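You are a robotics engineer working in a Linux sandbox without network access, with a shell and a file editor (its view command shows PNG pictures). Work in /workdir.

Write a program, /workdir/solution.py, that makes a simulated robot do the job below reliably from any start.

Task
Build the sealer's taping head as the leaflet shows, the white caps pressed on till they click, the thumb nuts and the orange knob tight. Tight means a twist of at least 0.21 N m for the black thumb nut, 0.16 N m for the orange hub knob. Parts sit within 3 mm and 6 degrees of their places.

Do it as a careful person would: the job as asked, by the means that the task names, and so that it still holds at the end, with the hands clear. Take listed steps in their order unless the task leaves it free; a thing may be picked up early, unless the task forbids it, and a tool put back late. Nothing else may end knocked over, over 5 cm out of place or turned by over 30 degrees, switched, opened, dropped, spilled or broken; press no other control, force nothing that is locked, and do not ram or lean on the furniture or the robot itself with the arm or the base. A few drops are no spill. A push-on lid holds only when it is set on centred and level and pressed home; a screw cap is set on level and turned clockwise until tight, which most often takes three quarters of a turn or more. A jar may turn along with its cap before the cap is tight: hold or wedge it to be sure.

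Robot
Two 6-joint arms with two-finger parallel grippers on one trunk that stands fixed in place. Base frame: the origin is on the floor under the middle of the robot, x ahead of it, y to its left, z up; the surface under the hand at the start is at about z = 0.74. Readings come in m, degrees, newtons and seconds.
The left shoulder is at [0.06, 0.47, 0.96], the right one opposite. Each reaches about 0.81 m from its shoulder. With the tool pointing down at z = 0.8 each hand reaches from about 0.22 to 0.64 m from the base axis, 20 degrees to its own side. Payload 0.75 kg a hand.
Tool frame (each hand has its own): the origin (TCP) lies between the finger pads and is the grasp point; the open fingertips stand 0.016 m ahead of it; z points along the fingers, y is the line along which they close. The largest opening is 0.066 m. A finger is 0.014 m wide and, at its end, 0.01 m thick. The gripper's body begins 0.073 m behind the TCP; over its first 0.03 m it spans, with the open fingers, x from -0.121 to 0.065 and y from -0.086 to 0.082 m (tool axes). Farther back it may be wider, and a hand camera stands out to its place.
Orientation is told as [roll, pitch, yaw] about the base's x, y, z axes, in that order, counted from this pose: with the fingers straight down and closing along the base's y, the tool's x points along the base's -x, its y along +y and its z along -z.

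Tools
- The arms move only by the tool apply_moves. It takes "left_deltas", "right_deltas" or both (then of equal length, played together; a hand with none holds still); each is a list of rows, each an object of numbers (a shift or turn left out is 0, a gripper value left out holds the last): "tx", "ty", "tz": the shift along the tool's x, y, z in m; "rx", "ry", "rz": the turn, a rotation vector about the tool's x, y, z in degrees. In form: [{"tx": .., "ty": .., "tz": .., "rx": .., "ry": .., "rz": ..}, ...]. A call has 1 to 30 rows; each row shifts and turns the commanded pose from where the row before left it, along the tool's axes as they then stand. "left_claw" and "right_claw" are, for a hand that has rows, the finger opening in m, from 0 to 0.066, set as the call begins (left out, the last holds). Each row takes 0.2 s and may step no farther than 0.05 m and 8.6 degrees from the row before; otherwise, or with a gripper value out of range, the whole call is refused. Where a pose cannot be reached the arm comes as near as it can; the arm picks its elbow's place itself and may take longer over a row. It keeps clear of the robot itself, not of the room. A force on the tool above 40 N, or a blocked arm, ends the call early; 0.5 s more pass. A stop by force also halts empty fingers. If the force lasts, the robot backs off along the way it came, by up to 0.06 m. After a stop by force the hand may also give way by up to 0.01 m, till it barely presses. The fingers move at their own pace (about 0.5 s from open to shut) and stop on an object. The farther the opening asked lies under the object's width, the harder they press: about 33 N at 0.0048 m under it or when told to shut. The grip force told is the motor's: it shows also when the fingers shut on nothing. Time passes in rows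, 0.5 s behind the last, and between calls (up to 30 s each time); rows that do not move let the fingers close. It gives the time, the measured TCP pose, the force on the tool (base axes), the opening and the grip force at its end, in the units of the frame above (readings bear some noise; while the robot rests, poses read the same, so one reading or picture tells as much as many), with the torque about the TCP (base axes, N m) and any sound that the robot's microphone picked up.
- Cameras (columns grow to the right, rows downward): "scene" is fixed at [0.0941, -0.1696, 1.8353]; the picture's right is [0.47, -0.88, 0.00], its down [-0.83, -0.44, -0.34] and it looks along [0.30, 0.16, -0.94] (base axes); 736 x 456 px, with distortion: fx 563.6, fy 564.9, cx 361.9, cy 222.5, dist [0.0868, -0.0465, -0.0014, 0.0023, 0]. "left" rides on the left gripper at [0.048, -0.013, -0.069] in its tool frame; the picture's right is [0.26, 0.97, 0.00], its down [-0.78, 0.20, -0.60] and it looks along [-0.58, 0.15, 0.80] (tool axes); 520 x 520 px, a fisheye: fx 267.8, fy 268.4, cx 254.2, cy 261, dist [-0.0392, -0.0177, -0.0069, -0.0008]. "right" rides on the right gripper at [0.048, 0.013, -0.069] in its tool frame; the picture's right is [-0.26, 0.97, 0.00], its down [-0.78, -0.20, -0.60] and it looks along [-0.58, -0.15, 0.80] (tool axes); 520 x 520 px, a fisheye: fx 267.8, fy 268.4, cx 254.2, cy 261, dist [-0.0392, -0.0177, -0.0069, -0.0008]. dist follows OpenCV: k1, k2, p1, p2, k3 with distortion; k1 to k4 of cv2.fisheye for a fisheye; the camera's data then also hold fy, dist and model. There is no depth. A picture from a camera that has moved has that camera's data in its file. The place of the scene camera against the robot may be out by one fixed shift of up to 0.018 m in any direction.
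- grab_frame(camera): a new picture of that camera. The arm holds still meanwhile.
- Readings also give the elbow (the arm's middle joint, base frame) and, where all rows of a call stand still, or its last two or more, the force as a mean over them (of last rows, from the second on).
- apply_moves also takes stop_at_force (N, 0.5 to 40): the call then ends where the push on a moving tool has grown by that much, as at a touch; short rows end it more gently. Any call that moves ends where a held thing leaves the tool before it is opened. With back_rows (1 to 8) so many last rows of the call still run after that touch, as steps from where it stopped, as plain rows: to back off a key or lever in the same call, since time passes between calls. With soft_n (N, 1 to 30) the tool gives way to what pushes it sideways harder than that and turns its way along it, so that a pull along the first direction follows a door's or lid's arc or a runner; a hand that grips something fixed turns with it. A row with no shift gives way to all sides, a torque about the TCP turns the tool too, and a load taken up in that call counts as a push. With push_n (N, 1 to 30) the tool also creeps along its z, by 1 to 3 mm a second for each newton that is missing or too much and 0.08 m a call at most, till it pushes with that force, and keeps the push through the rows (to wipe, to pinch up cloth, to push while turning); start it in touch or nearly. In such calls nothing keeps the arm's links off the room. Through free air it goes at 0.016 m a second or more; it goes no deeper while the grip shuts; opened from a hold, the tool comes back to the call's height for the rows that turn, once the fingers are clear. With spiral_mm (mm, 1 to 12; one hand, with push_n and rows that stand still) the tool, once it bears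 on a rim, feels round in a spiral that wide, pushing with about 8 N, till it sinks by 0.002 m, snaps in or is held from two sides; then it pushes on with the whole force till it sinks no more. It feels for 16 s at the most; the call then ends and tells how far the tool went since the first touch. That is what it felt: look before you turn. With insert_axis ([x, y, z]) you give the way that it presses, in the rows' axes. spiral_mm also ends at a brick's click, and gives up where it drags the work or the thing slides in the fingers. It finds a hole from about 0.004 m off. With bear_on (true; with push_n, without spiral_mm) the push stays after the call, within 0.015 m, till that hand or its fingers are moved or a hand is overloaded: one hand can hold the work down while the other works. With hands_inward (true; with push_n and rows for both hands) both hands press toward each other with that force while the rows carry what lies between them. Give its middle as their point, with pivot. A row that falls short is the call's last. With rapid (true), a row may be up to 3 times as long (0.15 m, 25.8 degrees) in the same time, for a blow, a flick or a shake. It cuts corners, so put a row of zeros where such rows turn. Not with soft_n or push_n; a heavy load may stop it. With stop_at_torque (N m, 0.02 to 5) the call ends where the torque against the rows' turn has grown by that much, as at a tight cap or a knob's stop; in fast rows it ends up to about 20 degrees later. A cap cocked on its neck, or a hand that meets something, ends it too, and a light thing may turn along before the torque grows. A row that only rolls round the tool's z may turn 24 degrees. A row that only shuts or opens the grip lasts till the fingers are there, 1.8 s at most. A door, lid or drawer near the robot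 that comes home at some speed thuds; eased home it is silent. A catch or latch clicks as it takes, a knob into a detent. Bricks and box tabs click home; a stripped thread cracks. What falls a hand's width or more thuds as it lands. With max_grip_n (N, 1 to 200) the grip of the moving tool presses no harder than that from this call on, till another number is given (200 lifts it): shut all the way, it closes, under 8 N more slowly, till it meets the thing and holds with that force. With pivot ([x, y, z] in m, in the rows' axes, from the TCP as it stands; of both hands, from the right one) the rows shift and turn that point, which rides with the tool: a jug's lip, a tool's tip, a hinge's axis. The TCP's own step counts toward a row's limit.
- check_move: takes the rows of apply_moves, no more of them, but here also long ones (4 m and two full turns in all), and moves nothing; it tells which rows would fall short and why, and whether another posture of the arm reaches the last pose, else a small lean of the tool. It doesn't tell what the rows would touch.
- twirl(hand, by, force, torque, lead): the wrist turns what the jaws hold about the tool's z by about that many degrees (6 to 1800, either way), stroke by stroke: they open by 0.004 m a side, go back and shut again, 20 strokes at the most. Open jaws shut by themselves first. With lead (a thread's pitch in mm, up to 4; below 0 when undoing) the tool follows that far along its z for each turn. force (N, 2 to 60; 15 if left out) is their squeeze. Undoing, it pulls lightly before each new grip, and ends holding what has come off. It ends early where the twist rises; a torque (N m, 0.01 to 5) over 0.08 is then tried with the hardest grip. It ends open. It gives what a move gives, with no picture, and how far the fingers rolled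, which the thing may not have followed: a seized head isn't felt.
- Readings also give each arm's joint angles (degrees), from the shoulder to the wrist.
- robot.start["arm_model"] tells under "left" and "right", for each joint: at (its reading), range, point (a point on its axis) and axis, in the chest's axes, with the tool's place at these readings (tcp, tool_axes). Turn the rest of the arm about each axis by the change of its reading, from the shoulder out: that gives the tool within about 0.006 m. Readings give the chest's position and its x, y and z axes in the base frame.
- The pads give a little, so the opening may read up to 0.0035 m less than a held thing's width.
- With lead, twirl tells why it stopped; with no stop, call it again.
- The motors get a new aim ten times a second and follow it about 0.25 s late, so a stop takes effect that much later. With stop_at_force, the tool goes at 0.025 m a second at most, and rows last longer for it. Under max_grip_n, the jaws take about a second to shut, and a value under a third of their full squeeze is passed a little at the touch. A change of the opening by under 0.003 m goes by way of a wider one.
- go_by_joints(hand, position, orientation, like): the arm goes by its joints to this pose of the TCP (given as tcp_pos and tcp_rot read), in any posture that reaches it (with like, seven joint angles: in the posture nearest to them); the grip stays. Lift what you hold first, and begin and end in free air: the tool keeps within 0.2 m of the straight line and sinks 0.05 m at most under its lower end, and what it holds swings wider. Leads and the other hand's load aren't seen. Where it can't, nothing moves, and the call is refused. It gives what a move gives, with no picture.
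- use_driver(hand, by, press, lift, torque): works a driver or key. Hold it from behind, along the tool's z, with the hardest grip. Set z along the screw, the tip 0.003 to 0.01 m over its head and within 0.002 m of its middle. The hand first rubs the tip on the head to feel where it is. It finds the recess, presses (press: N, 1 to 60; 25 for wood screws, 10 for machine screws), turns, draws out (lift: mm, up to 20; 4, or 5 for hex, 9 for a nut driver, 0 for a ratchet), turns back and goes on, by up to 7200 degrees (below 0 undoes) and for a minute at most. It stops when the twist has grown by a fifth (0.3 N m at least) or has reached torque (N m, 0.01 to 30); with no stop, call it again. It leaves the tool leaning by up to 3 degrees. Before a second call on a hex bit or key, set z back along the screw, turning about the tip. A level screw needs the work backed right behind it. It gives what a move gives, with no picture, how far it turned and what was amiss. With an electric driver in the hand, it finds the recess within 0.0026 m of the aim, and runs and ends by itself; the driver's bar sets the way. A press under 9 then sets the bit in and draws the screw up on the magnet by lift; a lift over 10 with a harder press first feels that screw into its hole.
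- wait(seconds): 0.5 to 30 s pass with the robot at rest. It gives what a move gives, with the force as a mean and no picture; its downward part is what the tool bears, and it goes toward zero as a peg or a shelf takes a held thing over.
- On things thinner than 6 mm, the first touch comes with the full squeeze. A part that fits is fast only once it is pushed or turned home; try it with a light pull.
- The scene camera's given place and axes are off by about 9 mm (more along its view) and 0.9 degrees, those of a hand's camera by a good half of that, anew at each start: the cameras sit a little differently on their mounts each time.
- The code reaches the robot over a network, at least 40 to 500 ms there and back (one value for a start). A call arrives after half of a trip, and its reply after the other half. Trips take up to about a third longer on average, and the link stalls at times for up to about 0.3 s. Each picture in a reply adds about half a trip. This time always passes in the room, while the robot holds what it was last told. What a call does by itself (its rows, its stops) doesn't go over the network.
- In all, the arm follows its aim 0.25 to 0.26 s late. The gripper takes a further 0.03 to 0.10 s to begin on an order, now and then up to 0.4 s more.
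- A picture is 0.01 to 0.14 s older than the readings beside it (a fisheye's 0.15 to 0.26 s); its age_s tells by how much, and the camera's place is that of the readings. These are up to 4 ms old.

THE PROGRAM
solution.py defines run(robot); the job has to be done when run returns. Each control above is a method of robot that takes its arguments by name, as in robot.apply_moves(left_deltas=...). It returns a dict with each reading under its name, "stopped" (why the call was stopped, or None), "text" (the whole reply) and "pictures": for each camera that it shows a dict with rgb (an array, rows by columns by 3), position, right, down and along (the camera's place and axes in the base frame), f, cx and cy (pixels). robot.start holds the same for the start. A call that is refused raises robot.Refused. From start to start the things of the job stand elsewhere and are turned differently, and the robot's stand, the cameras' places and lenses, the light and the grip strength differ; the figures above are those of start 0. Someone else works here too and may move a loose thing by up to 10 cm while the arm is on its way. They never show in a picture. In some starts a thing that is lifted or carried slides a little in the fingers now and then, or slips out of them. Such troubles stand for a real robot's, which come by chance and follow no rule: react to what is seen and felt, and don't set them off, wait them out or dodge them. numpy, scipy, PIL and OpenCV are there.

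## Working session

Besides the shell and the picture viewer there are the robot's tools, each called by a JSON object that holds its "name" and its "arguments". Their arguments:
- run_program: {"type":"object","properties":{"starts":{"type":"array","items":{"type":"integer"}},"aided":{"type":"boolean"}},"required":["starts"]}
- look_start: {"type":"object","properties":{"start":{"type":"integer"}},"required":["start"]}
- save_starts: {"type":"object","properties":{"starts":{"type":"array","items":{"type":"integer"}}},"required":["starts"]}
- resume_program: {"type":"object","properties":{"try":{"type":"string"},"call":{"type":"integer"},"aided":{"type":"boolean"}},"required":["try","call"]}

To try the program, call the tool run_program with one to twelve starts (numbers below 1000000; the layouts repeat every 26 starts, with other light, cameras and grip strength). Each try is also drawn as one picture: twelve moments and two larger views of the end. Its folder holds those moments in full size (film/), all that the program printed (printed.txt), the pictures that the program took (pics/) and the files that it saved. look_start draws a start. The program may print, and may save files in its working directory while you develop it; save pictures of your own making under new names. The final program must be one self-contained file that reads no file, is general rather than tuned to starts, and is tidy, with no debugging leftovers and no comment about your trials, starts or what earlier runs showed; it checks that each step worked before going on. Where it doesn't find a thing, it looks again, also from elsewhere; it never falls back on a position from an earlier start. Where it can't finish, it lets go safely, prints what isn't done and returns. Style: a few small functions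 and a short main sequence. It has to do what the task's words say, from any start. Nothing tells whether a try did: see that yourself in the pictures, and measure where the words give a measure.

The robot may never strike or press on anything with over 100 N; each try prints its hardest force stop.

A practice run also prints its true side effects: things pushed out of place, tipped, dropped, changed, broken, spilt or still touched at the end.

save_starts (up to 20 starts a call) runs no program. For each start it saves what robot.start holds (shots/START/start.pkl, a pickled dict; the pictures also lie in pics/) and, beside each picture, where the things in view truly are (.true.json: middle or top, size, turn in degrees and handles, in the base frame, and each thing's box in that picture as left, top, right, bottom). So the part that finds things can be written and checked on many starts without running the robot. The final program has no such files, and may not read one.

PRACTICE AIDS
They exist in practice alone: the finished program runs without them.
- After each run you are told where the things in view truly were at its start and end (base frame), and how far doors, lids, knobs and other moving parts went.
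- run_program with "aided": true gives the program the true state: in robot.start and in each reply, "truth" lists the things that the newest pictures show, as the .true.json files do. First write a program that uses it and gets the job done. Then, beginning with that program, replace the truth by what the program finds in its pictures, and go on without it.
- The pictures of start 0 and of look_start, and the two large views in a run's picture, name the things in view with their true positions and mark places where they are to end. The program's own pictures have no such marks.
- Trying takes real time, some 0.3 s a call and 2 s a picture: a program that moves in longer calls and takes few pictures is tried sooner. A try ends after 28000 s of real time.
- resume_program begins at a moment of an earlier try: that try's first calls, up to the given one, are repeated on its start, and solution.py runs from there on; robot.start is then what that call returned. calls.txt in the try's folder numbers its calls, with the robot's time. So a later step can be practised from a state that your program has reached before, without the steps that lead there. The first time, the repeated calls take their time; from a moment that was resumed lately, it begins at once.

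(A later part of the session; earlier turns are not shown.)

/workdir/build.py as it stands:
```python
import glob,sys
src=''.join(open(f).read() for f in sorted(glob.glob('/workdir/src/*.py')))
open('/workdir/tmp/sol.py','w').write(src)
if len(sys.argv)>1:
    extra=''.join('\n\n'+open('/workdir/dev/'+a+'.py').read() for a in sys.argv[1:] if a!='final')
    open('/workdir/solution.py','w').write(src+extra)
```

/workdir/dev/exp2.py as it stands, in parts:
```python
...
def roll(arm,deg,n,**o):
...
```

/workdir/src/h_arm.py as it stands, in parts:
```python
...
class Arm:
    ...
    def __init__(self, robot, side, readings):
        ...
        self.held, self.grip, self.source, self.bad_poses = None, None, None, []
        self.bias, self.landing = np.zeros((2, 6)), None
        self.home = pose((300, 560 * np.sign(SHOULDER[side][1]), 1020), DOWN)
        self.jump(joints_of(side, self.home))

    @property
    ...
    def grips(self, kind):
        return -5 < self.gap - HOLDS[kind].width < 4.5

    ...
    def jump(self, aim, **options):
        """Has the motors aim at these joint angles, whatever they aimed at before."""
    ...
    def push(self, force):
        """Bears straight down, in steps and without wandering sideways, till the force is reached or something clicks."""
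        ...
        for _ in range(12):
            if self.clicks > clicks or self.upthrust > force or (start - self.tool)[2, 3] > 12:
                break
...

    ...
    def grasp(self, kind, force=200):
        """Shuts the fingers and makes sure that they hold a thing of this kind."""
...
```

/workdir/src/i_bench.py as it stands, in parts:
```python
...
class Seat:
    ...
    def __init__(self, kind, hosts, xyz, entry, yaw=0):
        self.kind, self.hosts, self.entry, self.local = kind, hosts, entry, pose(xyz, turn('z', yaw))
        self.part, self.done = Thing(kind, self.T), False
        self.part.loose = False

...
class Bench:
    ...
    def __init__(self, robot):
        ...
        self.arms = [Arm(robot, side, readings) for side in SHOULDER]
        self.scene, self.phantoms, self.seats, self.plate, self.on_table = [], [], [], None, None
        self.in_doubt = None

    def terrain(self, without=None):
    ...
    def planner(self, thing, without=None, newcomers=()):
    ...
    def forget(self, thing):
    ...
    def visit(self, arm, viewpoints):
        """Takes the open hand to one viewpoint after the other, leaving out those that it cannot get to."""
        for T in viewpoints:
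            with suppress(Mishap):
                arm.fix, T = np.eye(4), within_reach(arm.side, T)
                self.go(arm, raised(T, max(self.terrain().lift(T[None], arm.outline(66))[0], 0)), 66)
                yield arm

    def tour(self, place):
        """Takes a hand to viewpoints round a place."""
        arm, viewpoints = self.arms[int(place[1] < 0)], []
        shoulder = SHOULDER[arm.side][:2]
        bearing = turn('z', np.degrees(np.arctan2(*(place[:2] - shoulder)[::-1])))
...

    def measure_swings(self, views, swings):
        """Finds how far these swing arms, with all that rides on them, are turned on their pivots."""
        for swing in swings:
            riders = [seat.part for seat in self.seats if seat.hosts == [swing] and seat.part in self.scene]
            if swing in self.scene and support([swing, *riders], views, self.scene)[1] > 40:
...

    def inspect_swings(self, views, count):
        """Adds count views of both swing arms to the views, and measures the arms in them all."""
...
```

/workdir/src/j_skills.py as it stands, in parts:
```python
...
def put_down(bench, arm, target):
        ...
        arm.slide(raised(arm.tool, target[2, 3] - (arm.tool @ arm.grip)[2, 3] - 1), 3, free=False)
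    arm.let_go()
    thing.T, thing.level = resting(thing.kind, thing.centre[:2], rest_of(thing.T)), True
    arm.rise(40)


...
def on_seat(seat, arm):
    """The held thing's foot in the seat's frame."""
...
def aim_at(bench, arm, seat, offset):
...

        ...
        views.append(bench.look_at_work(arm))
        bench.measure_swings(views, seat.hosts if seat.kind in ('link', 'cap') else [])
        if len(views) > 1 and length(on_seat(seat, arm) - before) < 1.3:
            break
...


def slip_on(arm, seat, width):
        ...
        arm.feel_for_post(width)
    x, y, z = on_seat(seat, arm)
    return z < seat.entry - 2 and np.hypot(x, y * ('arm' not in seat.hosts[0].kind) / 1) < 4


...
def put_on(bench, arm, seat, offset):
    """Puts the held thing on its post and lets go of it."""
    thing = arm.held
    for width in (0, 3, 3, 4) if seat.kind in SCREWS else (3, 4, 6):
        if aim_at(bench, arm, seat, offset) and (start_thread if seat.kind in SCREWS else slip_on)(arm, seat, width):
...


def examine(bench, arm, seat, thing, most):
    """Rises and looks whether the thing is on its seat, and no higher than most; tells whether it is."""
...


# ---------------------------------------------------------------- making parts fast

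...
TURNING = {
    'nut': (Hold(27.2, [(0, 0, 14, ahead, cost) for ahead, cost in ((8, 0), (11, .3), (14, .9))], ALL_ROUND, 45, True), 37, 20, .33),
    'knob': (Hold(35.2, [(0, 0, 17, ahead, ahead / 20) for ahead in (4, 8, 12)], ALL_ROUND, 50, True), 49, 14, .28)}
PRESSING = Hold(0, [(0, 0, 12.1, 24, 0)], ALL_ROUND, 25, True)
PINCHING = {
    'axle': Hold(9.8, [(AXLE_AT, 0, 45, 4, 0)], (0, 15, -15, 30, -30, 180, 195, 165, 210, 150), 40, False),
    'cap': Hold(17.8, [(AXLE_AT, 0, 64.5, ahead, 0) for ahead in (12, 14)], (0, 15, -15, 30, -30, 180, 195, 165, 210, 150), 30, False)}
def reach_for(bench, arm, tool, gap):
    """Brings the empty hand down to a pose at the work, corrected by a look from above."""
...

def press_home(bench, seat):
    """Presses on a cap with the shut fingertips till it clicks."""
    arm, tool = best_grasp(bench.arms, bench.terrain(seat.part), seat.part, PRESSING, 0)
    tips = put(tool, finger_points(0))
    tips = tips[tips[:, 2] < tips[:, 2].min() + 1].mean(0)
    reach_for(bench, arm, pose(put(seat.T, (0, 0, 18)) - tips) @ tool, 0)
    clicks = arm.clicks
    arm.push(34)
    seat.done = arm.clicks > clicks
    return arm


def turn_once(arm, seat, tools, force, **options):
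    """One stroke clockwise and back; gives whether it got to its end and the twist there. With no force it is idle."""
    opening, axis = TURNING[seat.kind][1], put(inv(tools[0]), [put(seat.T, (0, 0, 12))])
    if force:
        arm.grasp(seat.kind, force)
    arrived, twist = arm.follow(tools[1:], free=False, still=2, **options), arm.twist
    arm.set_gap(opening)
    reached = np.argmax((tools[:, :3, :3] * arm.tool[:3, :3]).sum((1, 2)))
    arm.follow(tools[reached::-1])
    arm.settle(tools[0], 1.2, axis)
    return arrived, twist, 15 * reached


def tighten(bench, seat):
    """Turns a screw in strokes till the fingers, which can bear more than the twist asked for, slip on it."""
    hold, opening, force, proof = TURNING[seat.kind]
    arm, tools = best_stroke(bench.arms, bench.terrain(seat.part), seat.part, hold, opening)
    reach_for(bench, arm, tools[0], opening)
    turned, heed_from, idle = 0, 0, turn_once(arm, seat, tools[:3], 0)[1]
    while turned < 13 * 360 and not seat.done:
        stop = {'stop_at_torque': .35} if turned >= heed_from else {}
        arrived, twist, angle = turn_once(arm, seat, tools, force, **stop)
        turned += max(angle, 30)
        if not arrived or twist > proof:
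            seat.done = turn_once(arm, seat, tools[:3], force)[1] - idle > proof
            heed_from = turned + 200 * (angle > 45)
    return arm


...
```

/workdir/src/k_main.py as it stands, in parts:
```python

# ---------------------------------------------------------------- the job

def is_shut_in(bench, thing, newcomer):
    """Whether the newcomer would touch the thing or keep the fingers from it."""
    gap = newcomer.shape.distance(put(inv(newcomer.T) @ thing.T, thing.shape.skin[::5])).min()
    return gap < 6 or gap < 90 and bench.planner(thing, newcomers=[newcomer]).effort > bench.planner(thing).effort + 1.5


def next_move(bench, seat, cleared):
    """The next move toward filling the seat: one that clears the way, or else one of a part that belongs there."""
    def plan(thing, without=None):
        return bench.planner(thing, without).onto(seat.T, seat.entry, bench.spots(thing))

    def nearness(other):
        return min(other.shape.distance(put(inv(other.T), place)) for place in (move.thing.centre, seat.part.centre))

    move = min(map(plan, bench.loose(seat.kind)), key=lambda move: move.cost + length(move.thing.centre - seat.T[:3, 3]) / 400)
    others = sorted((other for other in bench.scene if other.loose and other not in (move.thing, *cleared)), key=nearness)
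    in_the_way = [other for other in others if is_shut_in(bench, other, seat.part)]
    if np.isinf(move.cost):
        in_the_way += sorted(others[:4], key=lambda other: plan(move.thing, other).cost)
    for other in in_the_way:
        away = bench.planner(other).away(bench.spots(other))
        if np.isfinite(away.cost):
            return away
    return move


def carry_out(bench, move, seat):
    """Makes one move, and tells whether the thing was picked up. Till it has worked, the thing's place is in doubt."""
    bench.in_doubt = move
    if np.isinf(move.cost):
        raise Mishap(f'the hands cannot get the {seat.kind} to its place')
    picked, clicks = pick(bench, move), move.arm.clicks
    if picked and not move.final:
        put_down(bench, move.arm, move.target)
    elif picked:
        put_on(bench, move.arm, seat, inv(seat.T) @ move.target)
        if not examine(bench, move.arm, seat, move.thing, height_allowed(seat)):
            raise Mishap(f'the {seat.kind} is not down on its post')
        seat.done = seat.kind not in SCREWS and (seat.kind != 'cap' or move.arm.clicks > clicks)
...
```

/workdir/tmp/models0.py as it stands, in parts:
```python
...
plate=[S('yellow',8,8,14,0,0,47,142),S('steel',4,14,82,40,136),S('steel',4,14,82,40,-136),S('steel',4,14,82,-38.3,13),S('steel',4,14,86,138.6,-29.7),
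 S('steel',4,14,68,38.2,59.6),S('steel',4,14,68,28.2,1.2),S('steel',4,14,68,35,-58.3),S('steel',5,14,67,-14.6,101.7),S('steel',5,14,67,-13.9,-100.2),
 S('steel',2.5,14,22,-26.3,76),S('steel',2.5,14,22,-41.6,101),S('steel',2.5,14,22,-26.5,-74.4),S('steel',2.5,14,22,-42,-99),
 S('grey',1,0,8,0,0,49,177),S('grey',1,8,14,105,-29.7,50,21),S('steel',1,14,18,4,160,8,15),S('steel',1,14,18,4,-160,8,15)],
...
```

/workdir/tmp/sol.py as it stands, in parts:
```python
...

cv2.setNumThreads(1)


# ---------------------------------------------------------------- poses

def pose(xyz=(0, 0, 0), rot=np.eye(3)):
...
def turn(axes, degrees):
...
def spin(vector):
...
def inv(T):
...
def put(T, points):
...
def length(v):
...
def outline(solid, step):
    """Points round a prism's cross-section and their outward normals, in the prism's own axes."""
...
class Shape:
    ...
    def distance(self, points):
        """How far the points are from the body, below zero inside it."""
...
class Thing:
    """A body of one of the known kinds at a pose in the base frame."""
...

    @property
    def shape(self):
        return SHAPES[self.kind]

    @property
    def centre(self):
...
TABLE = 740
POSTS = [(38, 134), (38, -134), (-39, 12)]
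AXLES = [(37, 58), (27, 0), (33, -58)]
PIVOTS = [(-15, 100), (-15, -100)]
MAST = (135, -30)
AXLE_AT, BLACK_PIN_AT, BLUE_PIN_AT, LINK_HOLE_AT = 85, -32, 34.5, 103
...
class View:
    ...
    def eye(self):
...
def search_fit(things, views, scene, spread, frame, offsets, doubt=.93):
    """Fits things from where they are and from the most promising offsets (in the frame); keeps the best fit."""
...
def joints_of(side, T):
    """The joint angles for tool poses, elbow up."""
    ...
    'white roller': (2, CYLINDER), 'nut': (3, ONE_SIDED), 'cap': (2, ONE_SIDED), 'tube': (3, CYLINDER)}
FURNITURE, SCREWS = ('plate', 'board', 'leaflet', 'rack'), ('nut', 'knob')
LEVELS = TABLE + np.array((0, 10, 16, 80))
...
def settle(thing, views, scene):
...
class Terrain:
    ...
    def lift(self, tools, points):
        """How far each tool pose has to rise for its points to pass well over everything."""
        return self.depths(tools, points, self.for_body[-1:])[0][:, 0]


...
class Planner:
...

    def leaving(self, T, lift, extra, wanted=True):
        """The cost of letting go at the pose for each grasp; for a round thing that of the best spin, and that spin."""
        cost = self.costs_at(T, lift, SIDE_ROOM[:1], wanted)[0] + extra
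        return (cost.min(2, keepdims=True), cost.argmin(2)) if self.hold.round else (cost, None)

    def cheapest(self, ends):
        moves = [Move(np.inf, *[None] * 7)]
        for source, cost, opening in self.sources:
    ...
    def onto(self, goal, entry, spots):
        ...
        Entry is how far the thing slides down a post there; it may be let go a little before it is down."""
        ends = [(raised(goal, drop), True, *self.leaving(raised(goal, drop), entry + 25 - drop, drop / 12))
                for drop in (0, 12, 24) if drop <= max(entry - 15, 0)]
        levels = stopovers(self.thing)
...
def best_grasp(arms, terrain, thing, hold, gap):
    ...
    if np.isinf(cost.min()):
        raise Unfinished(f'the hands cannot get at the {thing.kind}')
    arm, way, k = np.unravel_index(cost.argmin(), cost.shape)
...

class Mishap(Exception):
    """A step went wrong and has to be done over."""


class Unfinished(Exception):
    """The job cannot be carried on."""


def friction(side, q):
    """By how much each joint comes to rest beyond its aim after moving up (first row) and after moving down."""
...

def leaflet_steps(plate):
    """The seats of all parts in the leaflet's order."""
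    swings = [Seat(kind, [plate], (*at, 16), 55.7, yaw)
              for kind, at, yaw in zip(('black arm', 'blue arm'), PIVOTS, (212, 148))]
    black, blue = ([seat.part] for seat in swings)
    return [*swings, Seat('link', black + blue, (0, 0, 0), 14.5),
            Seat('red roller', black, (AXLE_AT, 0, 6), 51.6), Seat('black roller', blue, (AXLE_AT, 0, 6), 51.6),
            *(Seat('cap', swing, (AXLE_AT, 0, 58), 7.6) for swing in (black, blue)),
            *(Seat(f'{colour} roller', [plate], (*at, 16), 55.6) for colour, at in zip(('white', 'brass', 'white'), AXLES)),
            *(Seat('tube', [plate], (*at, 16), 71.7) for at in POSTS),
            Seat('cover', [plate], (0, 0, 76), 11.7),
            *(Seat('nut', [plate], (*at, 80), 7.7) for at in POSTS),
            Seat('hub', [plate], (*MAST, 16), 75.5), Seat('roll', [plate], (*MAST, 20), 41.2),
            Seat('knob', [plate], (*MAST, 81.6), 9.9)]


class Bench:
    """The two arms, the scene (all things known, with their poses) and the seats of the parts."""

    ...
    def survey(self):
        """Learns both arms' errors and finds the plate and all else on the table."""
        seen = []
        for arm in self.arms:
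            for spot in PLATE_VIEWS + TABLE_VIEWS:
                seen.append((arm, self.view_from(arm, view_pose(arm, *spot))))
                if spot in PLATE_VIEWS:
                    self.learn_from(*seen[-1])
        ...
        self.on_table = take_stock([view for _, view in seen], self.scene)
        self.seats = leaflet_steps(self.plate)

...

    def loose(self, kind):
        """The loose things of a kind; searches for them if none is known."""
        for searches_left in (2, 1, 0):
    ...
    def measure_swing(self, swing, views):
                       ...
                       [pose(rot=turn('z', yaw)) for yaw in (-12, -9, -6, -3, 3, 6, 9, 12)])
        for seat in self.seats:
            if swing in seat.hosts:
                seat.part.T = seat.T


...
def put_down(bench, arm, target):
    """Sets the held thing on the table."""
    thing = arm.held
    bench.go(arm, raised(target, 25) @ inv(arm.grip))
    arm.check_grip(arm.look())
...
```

```bash
cd /workdir; cp -r src tmp/src_v13; python3 - <<'EOF'
import re
def sub(path, old, new, count=1):
    s=open(path).read()
    assert s.count(old)>=1, (path, old[:60])
    open(path,'w').write(s.replace(old,new,count))
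A,G,H,I,J,K=('src/'+n+'.py' for n in ('a_base','g_plan','h_arm','i_bench','j_skills','k_main'))
exc='''class Mishap(Exception):
    """A step went wrong and has to be done over."""


class Unfinished(Exception):
    """The job cannot be carried on."""


'''
sub(H,exc,'')
sub(A,'cv2.setNumThreads(1)\n\n\n','cv2.setNumThreads(1)\n\n\n'+exc)
# ---- planning
sub(G,'''        """How far each tool pose has to rise for its points to pass well over everything."""
        return self.depths(tools, points, self.for_body[-1:])[0][:, 0]
''','''        """How far each tool pose has to rise for its points to pass well over everything, wherever it may stand now."""
        return self.depths(tools, points, [np.maximum(self.for_body[-1], TABLE + 72)])[0][:, 0]

    def height_under(self, points):
        """How far the points have to rise to be above everything."""
        return (self.heights.take(self.cells(points)) - points[:, 2]).max()
''')
sub(G,'''    def leaving(self, T, lift, extra, wanted=True):
        """The cost of letting go at the pose for each grasp; for a round thing that of the best spin, and that spin."""
        cost = self.costs_at(T, lift, SIDE_ROOM[:1], wanted)[0] + extra
''','''    def leaving(self, T, lift, extra, wanted=True, spins=1):
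        """The cost of letting go at the pose for each grasp; for a round thing that of the best spin, and that spin.

        The hand is to have room for so many spins in a row, clockwise."""
        cost = self.costs_at(T, lift, SIDE_ROOM[:1], wanted)[0] + extra
        cost = np.mean([np.roll(cost, k, -1) for k in range(spins)], 0)
''')
sub(G,"moves = [Move(np.inf, *[None] * 7)]","moves = [Move(np.inf, None, self.thing, *[None] * 5)]")
sub(G,'''        ends = [(raised(goal, drop), True, *self.leaving(raised(goal, drop), entry + 25 - drop, drop / 12))
''','''        spins = 4 if self.thing.kind in SCREWS else 1
        ends = [(raised(goal, drop), True, *self.leaving(raised(goal, drop), entry + 25 - drop, drop / 12, spins=spins))
''')
sub(G,"raise Unfinished(f'the hands cannot get at the {thing.kind}')","raise Mishap(f'the hands cannot get at the {thing.kind}')")
# ---- arm
sub(H,'''        self.bias, self.landing = np.zeros((2, 6)), None
''','''        self.aim, self.bias, self.landing = self.q, np.zeros((2, 6)), None
''')
sub(H,'''        self.jump(joints_of(side, self.home))
''','')
sub(H,"-5 < self.gap - HOLDS[kind].width < 4.5","-6.5 < self.gap - HOLDS[kind].width < 4.5")
sub(H,"(start - self.tool)[2, 3] > 12:","(start - self.tool)[2, 3] > 13:")
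# ---- bench
sub(I,'''        self.part, self.done = Thing(kind, self.T), False
''','''        self.part, self.done, self.presses = Thing(kind, self.T), False, 0
''')
sub(I,'''    @property
    def swings(self):
        return 'arm' in self.kind or 'arm' in self.hosts[0].kind

''','')
s=open(I).read()
a,b=s.index('def leaflet_steps'),s.index('class Bench')
s=s[:a]+'''def leaflet_steps(plate):
    """The seats of all parts in the leaflet's order, in stages after each of which the swing arms are set straight."""
    swings = [Seat(kind, [plate], (*at, 16), 55.7, yaw)
              for kind, at, yaw in zip(('black arm', 'blue arm'), PIVOTS, (212, 148))]
    black, blue = ([seat.part] for seat in swings)
    riders = [Seat('link', black + blue, (0, 0, 0), 14.5),
              Seat('red roller', black, (AXLE_AT, 0, 6), 51.6), Seat('black roller', blue, (AXLE_AT, 0, 6), 51.6),
              *(Seat('cap', swing, (AXLE_AT, 0, 58), 7.6) for swing in (black, blue))]
    rest = [*(Seat(f'{colour} roller', [plate], (*at, 16), 55.6) for colour, at in zip(('white', 'brass', 'white'), AXLES)),
            *(Seat('tube', [plate], (*at, 16), 71.7) for at in POSTS),
            Seat('cover', [plate], (0, 0, 76), 11.7),
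            *(Seat('nut', [plate], (*at, 80), 7.7) for at in POSTS),
            Seat('hub', [plate], (*MAST, 16), 75.5), Seat('roll', [plate], (*MAST, 20), 41.2),
            Seat('knob', [plate], (*MAST, 81.6), 9.9)]
    return [swings, riders, rest]


'''+s[b:]
open(I,'w').write(s)
sub(I,'''        self.scene, self.phantoms, self.seats, self.plate, self.on_table = [], [], [], None, None
        self.in_doubt = None
''','''        self.scene, self.phantoms, self.stages, self.plate, self.on_table = [], [], [], None, None

    @property
    def seats(self):
        return sum(self.stages, [])
''')
sub(I,'''        for T in viewpoints:
            with suppress(Mishap):
                arm.fix, T = np.eye(4), within_reach(arm.side, T)
                self.go(arm, raised(T, max(self.terrain().lift(T[None], arm.outline(66))[0], 0)), 66)
                yield arm

    def tour(self, place):
        """Takes a hand to viewpoints round a place."""
        arm, viewpoints = self.arms[int(place[1] < 0)], []
''','''        missed = 0
        for T in viewpoints:
            arm.fix, T = np.eye(4), within_reach(arm.side, T)
            try:
                self.go(arm, raised(T, max(self.terrain().lift(T[None], arm.outline(66))[0], 0)), 66)
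                yield arm
            except Mishap:
                missed += 1
                if missed == len(viewpoints):
                    raise

    def tour(self, place, arm=None):
        """Takes a hand, the nearer one unless one is given, to viewpoints round a place."""
        arm, viewpoints = arm or self.arms[int(place[1] < 0)], []
''')
sub(I,'''        seen = []
        for arm in self.arms:
''','''        seen = []
        for arm in self.arms:
            arm.jump(joints_of(arm.side, arm.home))
        for arm in self.arms:
''')
sub(I,"self.seats = leaflet_steps(self.plate)","self.stages = leaflet_steps(self.plate)")
sub(I,'''    def loose(self, kind):
''','''    def relocate(self, thing):
        """Forgets a thing and looks for it: round its last place, then all over the table."""
        self.forget(thing)
        count = sum(other.kind == thing.kind for other in self.scene)
        self.search_near(thing.centre)
        if sum(other.kind == thing.kind for other in self.scene) <= count:
            self.search_all()

    def loose(self, kind):
''')
s=open(I).read()
s=s[:s.index('    def inspect_swings')].rstrip()+'\n'
open(I,'w').write(s)
sub(I,'''    def measure_swings(self, views, swings):
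        """Finds how far these swing arms, with all that rides on them, are turned on their pivots."""
        for swing in swings:
''','''    def measure_swings(self, views):
        """Finds how far the swing arms, with all that rides on them, are turned on their pivots."""
        for swing in (seat.part for seat in self.stages[0]):
''')
sub(I,'''        for seat in self.seats:
            if 'arm' in seat.hosts[0].kind:
                seat.part.T = seat.T
''','''        for seat in self.stages[1]:
            seat.part.T = seat.T
''')
# ---- skills
sub(J,'''        bench.measure_swings(views, seat.hosts if seat.kind in ('link', 'cap') else [])
''','''        if seat in bench.stages[1]:
            bench.measure_swings(views)
''')
sub(J,'''    x, y, z = on_seat(seat, arm)
    return z < seat.entry - 2 and np.hypot(x, y * ('arm' not in seat.hosts[0].kind) / 1) < 4
''','''    x, y, z = on_seat(seat, arm)
    return z < seat.entry - 2 and np.hypot(x, y) < 6
''')
sub(J,'''    thing = arm.held
    for width in (0, 3, 3, 4)''','''    for width in (0, 3, 3, 4)''')
sub(J,'''    arm.let_go()
    return thing
''','''    arm.let_go()
''')
s=open(J).read()
a,b=s.index('def examine'),s.index('# ---------------------------------------------------------------- making parts fast')
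s=s[:a]+'''def examine(bench, seat, thing, arm=None):
    """Looks whether the thing is on its seat and down; enters in the scene what it finds, and notes if the seat is done."""
    seat.part.T = seat.T @ pose(rot=turn('z', seat.yaw_of(thing.T) * (seat.kind not in ('cover', 'link'))))
    others = [other for other in bench.scene if other not in (thing, seat.part)]
    bench.scene, views, viewpoints = others + [seat.part], [], bench.tour(seat.T[:3, 3], arm)
    highest = seat.entry + 3.5 if seat.kind in FASTENERS else 3.3
    expected = 4.5 if seat.done else highest
    for count in (1, 2):
        views += [bench.look_at_work(arm) for arm in islice(viewpoints, count)]
        if seat not in bench.stages[2]:
            bench.measure_swings(views)
        found, rims = Thing(seat.kind, seat.part.T), seat.part.shape.rims[:, :3]
        found.support = search_fit([found], views, others, (.7, .7, 3, 1.5, 1.5, 2), found.T,
                                   [raised(np.eye(4), height) for height in np.arange(4, seat.entry + 14, 4)])
        lifted = (put(found.T, rims) - put(seat.part.T, rims))[:, 2].max()
        if found.support > .28 and lifted < expected - .7:
            break
    seat.done = found.support > .16 and lifted < expected and (seat.done or seat.kind not in FASTENERS)
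    if found.support <= .16:
        bench.relocate(seat.part)
    elif lifted >= highest:
        bench.scene = others + [found]


'''+s[b:]
a,b=s.index('def press_home'),len(s)
s=s[:a]+'''def press_home(bench, seat):
    """Presses on a cap with the shut fingertips till it clicks; one that bears three full presses is home already."""
    arm, tool = best_grasp(bench.arms, bench.terrain(seat.part), seat.part, PRESSING, 0)
    tips, clicks = put(tool, finger_points(0)), arm.clicks
    tips = tips[tips[:, 2] < tips[:, 2].min() + 1].mean(0)
    reach_for(bench, arm, pose(put(seat.T, (0, 0, 21)) - tips) @ tool, 0)
    arm.push(34)
    seat.presses += arm.upthrust > 30
    seat.done = arm.clicks > clicks or seat.presses > 2
    return arm


def turn_once(arm, seat, tools, force, **options):
    """One stroke clockwise and back; gives whether it got to its end, the twist there and the angle. With no force it is idle."""
    opening, axis = TURNING[seat.kind][1], put(inv(tools[0]), [put(seat.T, (0, 0, 12))])
    if force:
        arm.grasp(seat.kind, force)
    try:
        arrived, twist = arm.follow(tools[1:], free=False, still=2, **options), arm.twist
    finally:
        arm.set_gap(opening)
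    reached = np.argmax((tools[:, :3, :3] * arm.tool[:3, :3]).sum((1, 2)))
    arm.follow(tools[reached::-1])
    arm.settle(tools[0], 1.2, axis)
    return arrived, twist, 15 * reached


def tighten(bench, seat):
    """Turns a screw in strokes till it stands up to more than the twist asked for."""
    hold, opening, force, proof = TURNING[seat.kind]
    arm, tools = best_stroke(bench.arms, bench.terrain(seat.part), seat.part, hold, opening)
    reach_for(bench, arm, tools[0], opening)
    turned, heed_from, idle = 0, 0, turn_once(arm, seat, tools[:3], 0)[1]
    while not seat.done:
        if turned > 13 * 360:
            raise Mishap(f'the {seat.kind} does not get tight')
        arrived, twist, angle = turn_once(arm, seat, tools, force, **{'stop_at_torque': .35} if turned >= heed_from else {})
        turned += max(angle, 30)
        if not arrived or twist > proof:
            twist = turn_once(arm, seat, tools[:3], force)[1] - idle
            seat.done, force, heed_from = twist > proof, force * (1.25 if twist > .15 else 1), turned + 200 * (angle < 90)
    return arm


def centre_swings(bench):
    """Turns the swing arms to the middle of their travel by pinching their axles or caps; tells whether they are there."""
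    hold = PINCHING['cap' if bench.stages[1][-1].done else 'axle']
    for tolerance in np.linspace(1.6, 2.5, 7):
        with suppress(Mishap):
            bench.measure_swings([bench.look_at_work(arm) for arm in islice(bench.tour(put(bench.plate.T, (-60, 0, 0))), 2)])
            seat = max(bench.stages[0], key=lambda seat: abs(seat.yaw_of(seat.part.T)))
            astray = np.radians(abs(seat.yaw_of(seat.part.T))) * AXLE_AT
            if astray < tolerance:
                return True
            gap = hold.width + 2 * astray + 14
            arm, tool = best_grasp(bench.arms, bench.terrain(), Thing(seat.kind, seat.T), hold, gap)
            reach_for(bench, arm, tool, gap)
            arm.set_gap(0, max_grip_n=200)
            arm.set_gap(hold.width + 12)
            seat.part.T = seat.T
    return False
'''
open(J,'w').write(s)
sub('src/f_find.py',"FURNITURE, SCREWS = ('plate', 'board', 'leaflet', 'rack'), ('nut', 'knob')","FURNITURE, SCREWS, FASTENERS = ('plate', 'board', 'leaflet', 'rack'), ('nut', 'knob'), ('nut', 'knob', 'cap')")
open(K,'w').write('''

# ---------------------------------------------------------------- the job

def is_shut_in(bench, thing, newcomer):
    """Whether the newcomer would touch the thing or keep the fingers from it."""
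    gap = newcomer.shape.distance(put(inv(newcomer.T) @ thing.T, thing.shape.skin[::5])).min()
    return gap < 6 or gap < 90 and bench.planner(thing, newcomers=[newcomer]).effort > bench.planner(thing).effort + 1.5


def next_move(bench, seat, cleared):
    """The next move toward filling the seat: one that clears the way, or else one of a part that belongs there."""
    def plan(thing, without=None):
        return bench.planner(thing, without).onto(seat.T, seat.entry, bench.spots(thing))

    def nearness(other):
        return min(other.shape.distance(put(inv(other.T), place)) for place in (move.thing.centre, seat.part.centre))

    move = min(map(plan, bench.loose(seat.kind)), key=lambda move: move.cost + length(move.thing.centre - seat.T[:3, 3]) / 400)
    others = [other for other in bench.scene if other.loose and other is not move.thing and cleared.count(other) < 2]
    in_the_way = [other for other in others if is_shut_in(bench, other, seat.part)]
    if np.isinf(move.cost):
        in_the_way += sorted(sorted(others, key=nearness)[:4], key=lambda other: plan(move.thing, other).cost)
    for other in in_the_way:
        away = bench.planner(other).away(bench.spots(other))
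        if np.isfinite(away.cost):
            cleared.append(other)
            return away
    return move


def carry_out(bench, move, seat):
    """Picks the thing up and puts it on the table or on the seat."""
    if np.isinf(move.cost):
        raise Mishap(f'the hands cannot get the {seat.kind} to its place')
    picked, clicks = pick(bench, move), move.arm.clicks
    if picked and not move.final:
        put_down(bench, move.arm, move.target)
    elif picked:
        put_on(bench, move.arm, seat, inv(seat.T) @ move.target)
        seat.done = seat.kind == 'cap' and move.arm.clicks > clicks
        examine(bench, seat, move.thing, move.arm)


def recover(bench, seat, thing):
    """After a mishap with a thing: empties the hand and finds out where the thing is."""
    holders = [arm for arm in bench.arms if arm.held]
    x, y, z = on_seat(seat, holders[0]) if holders else (inv(seat.T) @ thing.T)[:3, 3]
    at_seat = thing.kind == seat.kind and np.hypot(x, y) < 8
    for arm in holders:
        if arm.grips(thing.kind) and not (at_seat and z < seat.entry + 2):
            return set_aside(bench, arm)
        arm.let_go()
    return examine(bench, seat, thing) if at_seat else bench.relocate(thing)


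def fit_part(bench, seat):
    """Brings a part to its seat and makes it fast there. Till a step has worked, its thing's place is in doubt."""
    cleared, in_doubt, trouble = [], None, 'it took too many moves'
    for arm in bench.arms:
        arm.bad_poses = []
    for _ in range(18):
        try:
            if in_doubt:
                recover(bench, seat, in_doubt)
            elif seat.part in bench.scene:
                in_doubt = seat.part
                examine(bench, seat, seat.part, (press_home if seat.kind == 'cap' else tighten)(bench, seat))
            else:
                move = next_move(bench, seat, cleared)
                in_doubt = move.thing
                carry_out(bench, move, seat)
            in_doubt = None
            if seat.done:
                return
        except Mishap as mishap:
            trouble = mishap
            for arm in bench.arms:
                arm.bad_poses.append(arm.tool)
    raise Unfinished(f'the {seat.kind} could not be fitted: {trouble}')


def stand_back(bench):
    """Puts down what is held and takes both hands away from the work."""
    for arm in 2 * bench.arms:
        with suppress(Mishap):
            if arm.held:
                set_aside(bench, arm) if arm.grips(arm.held.kind) else arm.let_go()
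            bench.park(arm)


def run(robot):
    bench = Bench(robot)
    try:
        bench.survey()
        for stage in bench.stages:
            for seat in stage:
                fit_part(bench, seat)
            straight = centre_swings(bench)
        print('The taping head is built' + ('.' if straight else ', but its swing arms are not in the middle of their travel.'))
    except Exception as trouble:
        missing = [seat.kind for seat in bench.seats if not seat.done] if bench.stages else ['all parts']
        print(f'Not finished: {trouble}. Not fitted: {", ".join(missing)}.')
    finally:
        stand_back(bench)
''')
EOF
python3 build.py; python3 -c "
import sys; sys.path.insert(0,'tmp'); import sol"; python3 -m pyflakes tmp/sol.py 2>&1 | head; cat tmp/dv.py; cat tmp/sv.py
```

```text
python3.13: No module named pyflakes
from sol import *
from geo import log,start,sheet,truth
from zoom import crop
import pickle,sys,time
np.set_printoptions(precision=2,suppress=True,linewidth=200)
R0=np.diag([-1.,1,-1])
from models0 import NAMES
def tcp(st,h): return pose(1000*np.array(st[h+'_tcp_pos']),turn('xyz',st[h+'_tcp_rot'])@R0)
_m={}
def mounts(s,h):
    if (s,h) not in _m:
        st=start(s); v=View(st['pictures'][h]); told=inv(tcp(st,h))@v.T; _m[s,h]=told,true_mount(v,told,66)
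    return _m[s,h]
def mkview(l,s):
    h=l['cam']; told,m=mounts(s,h); v=View(l['pic']); v.read=v.T@inv(told); v.T=v.read@m; v.mount=m; v.hand=h; v.q=l['st'][h+'_joint angles']
    blank_hand(v,v.read,l['st'][h+'_finger_gap']*1000); return v
def overlay(v,things,scene,k=1.5,dim=True):
    im=(255*(np.clip(v.rgb,0,255)/255.)**.8*(np.where(v.clear,1,.6)[...,None] if dim else 1)).astype(np.uint8); im=cv2.resize(im,None,fx=k,fy=k,interpolation=cv2.INTER_CUBIC)
    for t in things:
        f=trace(v,*visible_edges(v,t,scene),2)
        if not len(f.points): continue
        w=match(f,np.zeros(len(f.points)),2)[1]
        for u,wi in zip(v.pixels(f.points),w): cv2.circle(im,tuple(np.rint(((u+.5)*k-.5)*16).astype(int)),9,(0,255,255) if wi>.25 else (255,0,255),-1,cv2.LINE_AA,4)
    return im[::-1,::-1]
def truth_things(s,SH):
    out=[]
    for t in truth(s%26):
        n=NAMES[t['name']].replace('_',' ')
        if t['tilt']>1: continue
        sh=SH[n]; P=sh.rims[:,:3]; c=(P.min(0)+P.max(0))/2
        if n in('hub','knob'): c[:2]=0
        R=turn('z',t['yaw']+(90 if n=='cover' else 0)); p=1000*np.array(t['centre'])-R@c; p[2]=1000*t['foot_top_z'][0]
        th=Thing(n,pose(p,R)); th.shape=sh; out.append(th)
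    return out
def coarse_cam(v,things,scene,sig=(10,10,10,2,2,2),rng=np.random.default_rng(0)):
    E=[]
    for t in things:
        p,n,c,o=visible_edges(v,t,scene); k=np.flatnonzero(o&~np.isin(c,('steel','hole','bush','core','grey')))
        k=k[np.linspace(0,len(k)-1,min(len(k),int(8+t.shape.radius/4))).astype(int)]; E.append((p[k],n[k],c[k]))
    p,n,c=map(np.concatenate,zip(*E)); x=np.zeros(6); C=np.diag(np.square(sig)).astype(float); e=v.eye.copy()
    if len(p)<10: return
    for dl in (6,5,4,3,2):
        X=rng.multivariate_normal(x,C,2000); R=spin(X[:,3:]); sc=-.1*((X/sig)**2).sum(1)
        for side in(-1,1):
            code=v.at(v.code,v.pixels((p+side*dl*n-e)@R.transpose(0,2,1)+e+X[:,None,:3]))
            for col in set(c): sc-=side*COLOURS[col][code[:,c==col]].sum(1)
        B=X[np.argsort(-sc)[:40]]; x=B.mean(0); C=np.cov(B.T)*1.5+np.diag([.3]*3+[.005]*3)
    v.T=inv(pose(e+x[:3],spin(x[3:]))@pose(-e))@v.T
def survey(s):
    d=pickle.load(open(f'/workdir/runs/009_start{s}/survey.pkl','rb'))
    for l in d['log']:
        if l['kind']=='pic': l['pic']['rgb']=cv2.imdecode(l['pic']['rgb'],1)
    return d['log']
def calibrated(s,order=(3,4,12,13,14,2,5)):
    import os
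    V=[mkview(l,s) for l in survey(s) if l['kind']=='pic']; f=f'/workdir/tmp/cal{s}.pkl'
    for v in V: v.q=joints_of(v.hand,v.read)
    if os.path.exists(f): plT,M=pickle.load(open(f,'rb')); plate=Thing('plate',plT)
    else:
        M={h:Model(h,mounts(s,h)[1]) for h in('left','right')}; plate=None
        for o,h in((0,'left'),(16,'right')):
            m=M[h]
            for k in order:
                v=V[o+k]
                if not m.sightings: p=first_sight_of_plate(v); plate=plate or p
                else: v.T=m.tool(v.q)@m.mount; p=plate
                if plate_in_view(v,p)<.3: continue
                info=fit_camera(v,[p],[],(10,10,10,2,2,2),20); c,n=support([p],[v],[])
                if c>.35: m.add_sighting(v.q,inv(p.T)@v.T,info); calibrate([x for x in M.values() if x.sightings],plate,False)
        pickle.dump((plate.T,M),open(f,'wb'))
    for v in V: v.T=M[v.hand].tool(v.q)@M[v.hand].mount
    return V,plate,M
def plate_in_view(v,p): return v.at(v.clear,v.pixels(put(p.T,p.shape.rims[::5,:3]))).mean()
def orth(V,x0,x1,y0,y1,z,res=1.,q=None):
    P=grid(np.arange(x1,x0,-res),np.arange(y1,y0,-res),[z])[:,:,0]; A=[]
    for v in V:
        u=v.pixels(P); im=cv2.remap(v.rgb,u.astype(np.float32),None,cv2.INTER_LINEAR); d=length(P-v.eye); ok=(v.at(v.clear,u)>0)&(d<1.6*(v.eye[2]-z))
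        im[~ok]=np.nan; A.append(im)
    import warnings; warnings.simplefilter('ignore')
    return np.nan_to_num(np.nanmedian(A,0)).clip(0,255).astype(np.uint8)
def tri(obs,z=None):
    f=lambda p: np.concatenate([v.pixels(np.array([p[0],p[1],z or p[2]]))-u for v,u in obs]+[[p[2]*1e-6]])
    r=least_squares(f,(600.,10,800),diff_step=1e-3); return r.x,abs(r.fun).max()
def scene_of(s): return [Thing(*x) for x in pickle.load(open(f'/workdir/tmp/scene{s}.pkl','rb'))]
def zoomed(v,t,scene=None,w=None,size=240,gamma=.7):
    u=v.pixels(t.centre); w=w or 2.8*t.shape.radius*268/length(t.centre-v.eye); k=size/w
    im=crop((255*(v.rgb.clip(0,255)/255)**gamma).astype(np.uint8),u[0],u[1],w,k); im=cv2.resize(im,(size,size))
    if scene is not None:
        f=trace(v,*visible_edges(v,t,scene),2)
        if len(f.points):
            for p,wi in zip(v.pixels(f.points),match(f,np.zeros(len(f.points)),2)[1]): cv2.circle(im,tuple(np.rint(((p-u+w/2)*k+(k-1)/2)*16).astype(int)),14,(0,255,255) if wi>.25 else (255,0,255),-1,cv2.LINE_AA,4)
    return im[::-1,::-1]
from dv import *
def snaps(run):
    f=open(f'/workdir/runs/{run}/snaps.pkl','rb'); o=[]
    while True:
        try: o.append(pickle.load(f))
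        except EOFError: return o
def vload(run,n,T=None):
    d=pickle.load(open(f'/workdir/runs/{run}/v{n:04d}.pkl','rb')); p=dict(d['pic']); p['rgb']=cv2.imdecode(p['rgb'],1); v=View(p,d['gain']); v.T=d['T']; v.n=n; v.q=d['q']; v.mount=d['mount']; v.gap=d['gap']; v.side=d['side']
    blank_hand(v,v.T@inv(d['mount']),d['gap'])
    if T is not None: v.T=T
    return v
def mk(e):
    t=Thing(e[0],e[1])
    if len(e)>2: t.loose=e[2]
    if len(e)>3: t.level=e[3]
    return t
def state(run,n):
    S=[s for s in snaps(run) if s['views'][-1][0]==n]
    if not S: return vload(run,n),[],[]
    s=S[-1]; sc=[mk(e) for e in s['scene']]; return vload(run,n,s['views'][-1][1]),sc,[sc[k] for x in S for k in x["ks"]]
if __name__=='__main__':
    ims=[]; run=sys.argv[1]; k=float(sys.argv[2])
    for a in sys.argv[3:]:
        if 'start' in a: run=a; continue
        v,sc,th=state(run,int(a.rstrip('r'))); im=overlay(v,[] if a[-1]=='r' else th,sc,k,False).copy(); cv2.putText(im,a,(5,20),0,.6,(255,255,0),2); ims.append(im)
    import os; os.system('rm -f /workdir/tmp/m0.png'); sheet(ims,min(len(ims),int(1600/(520*k))))
```

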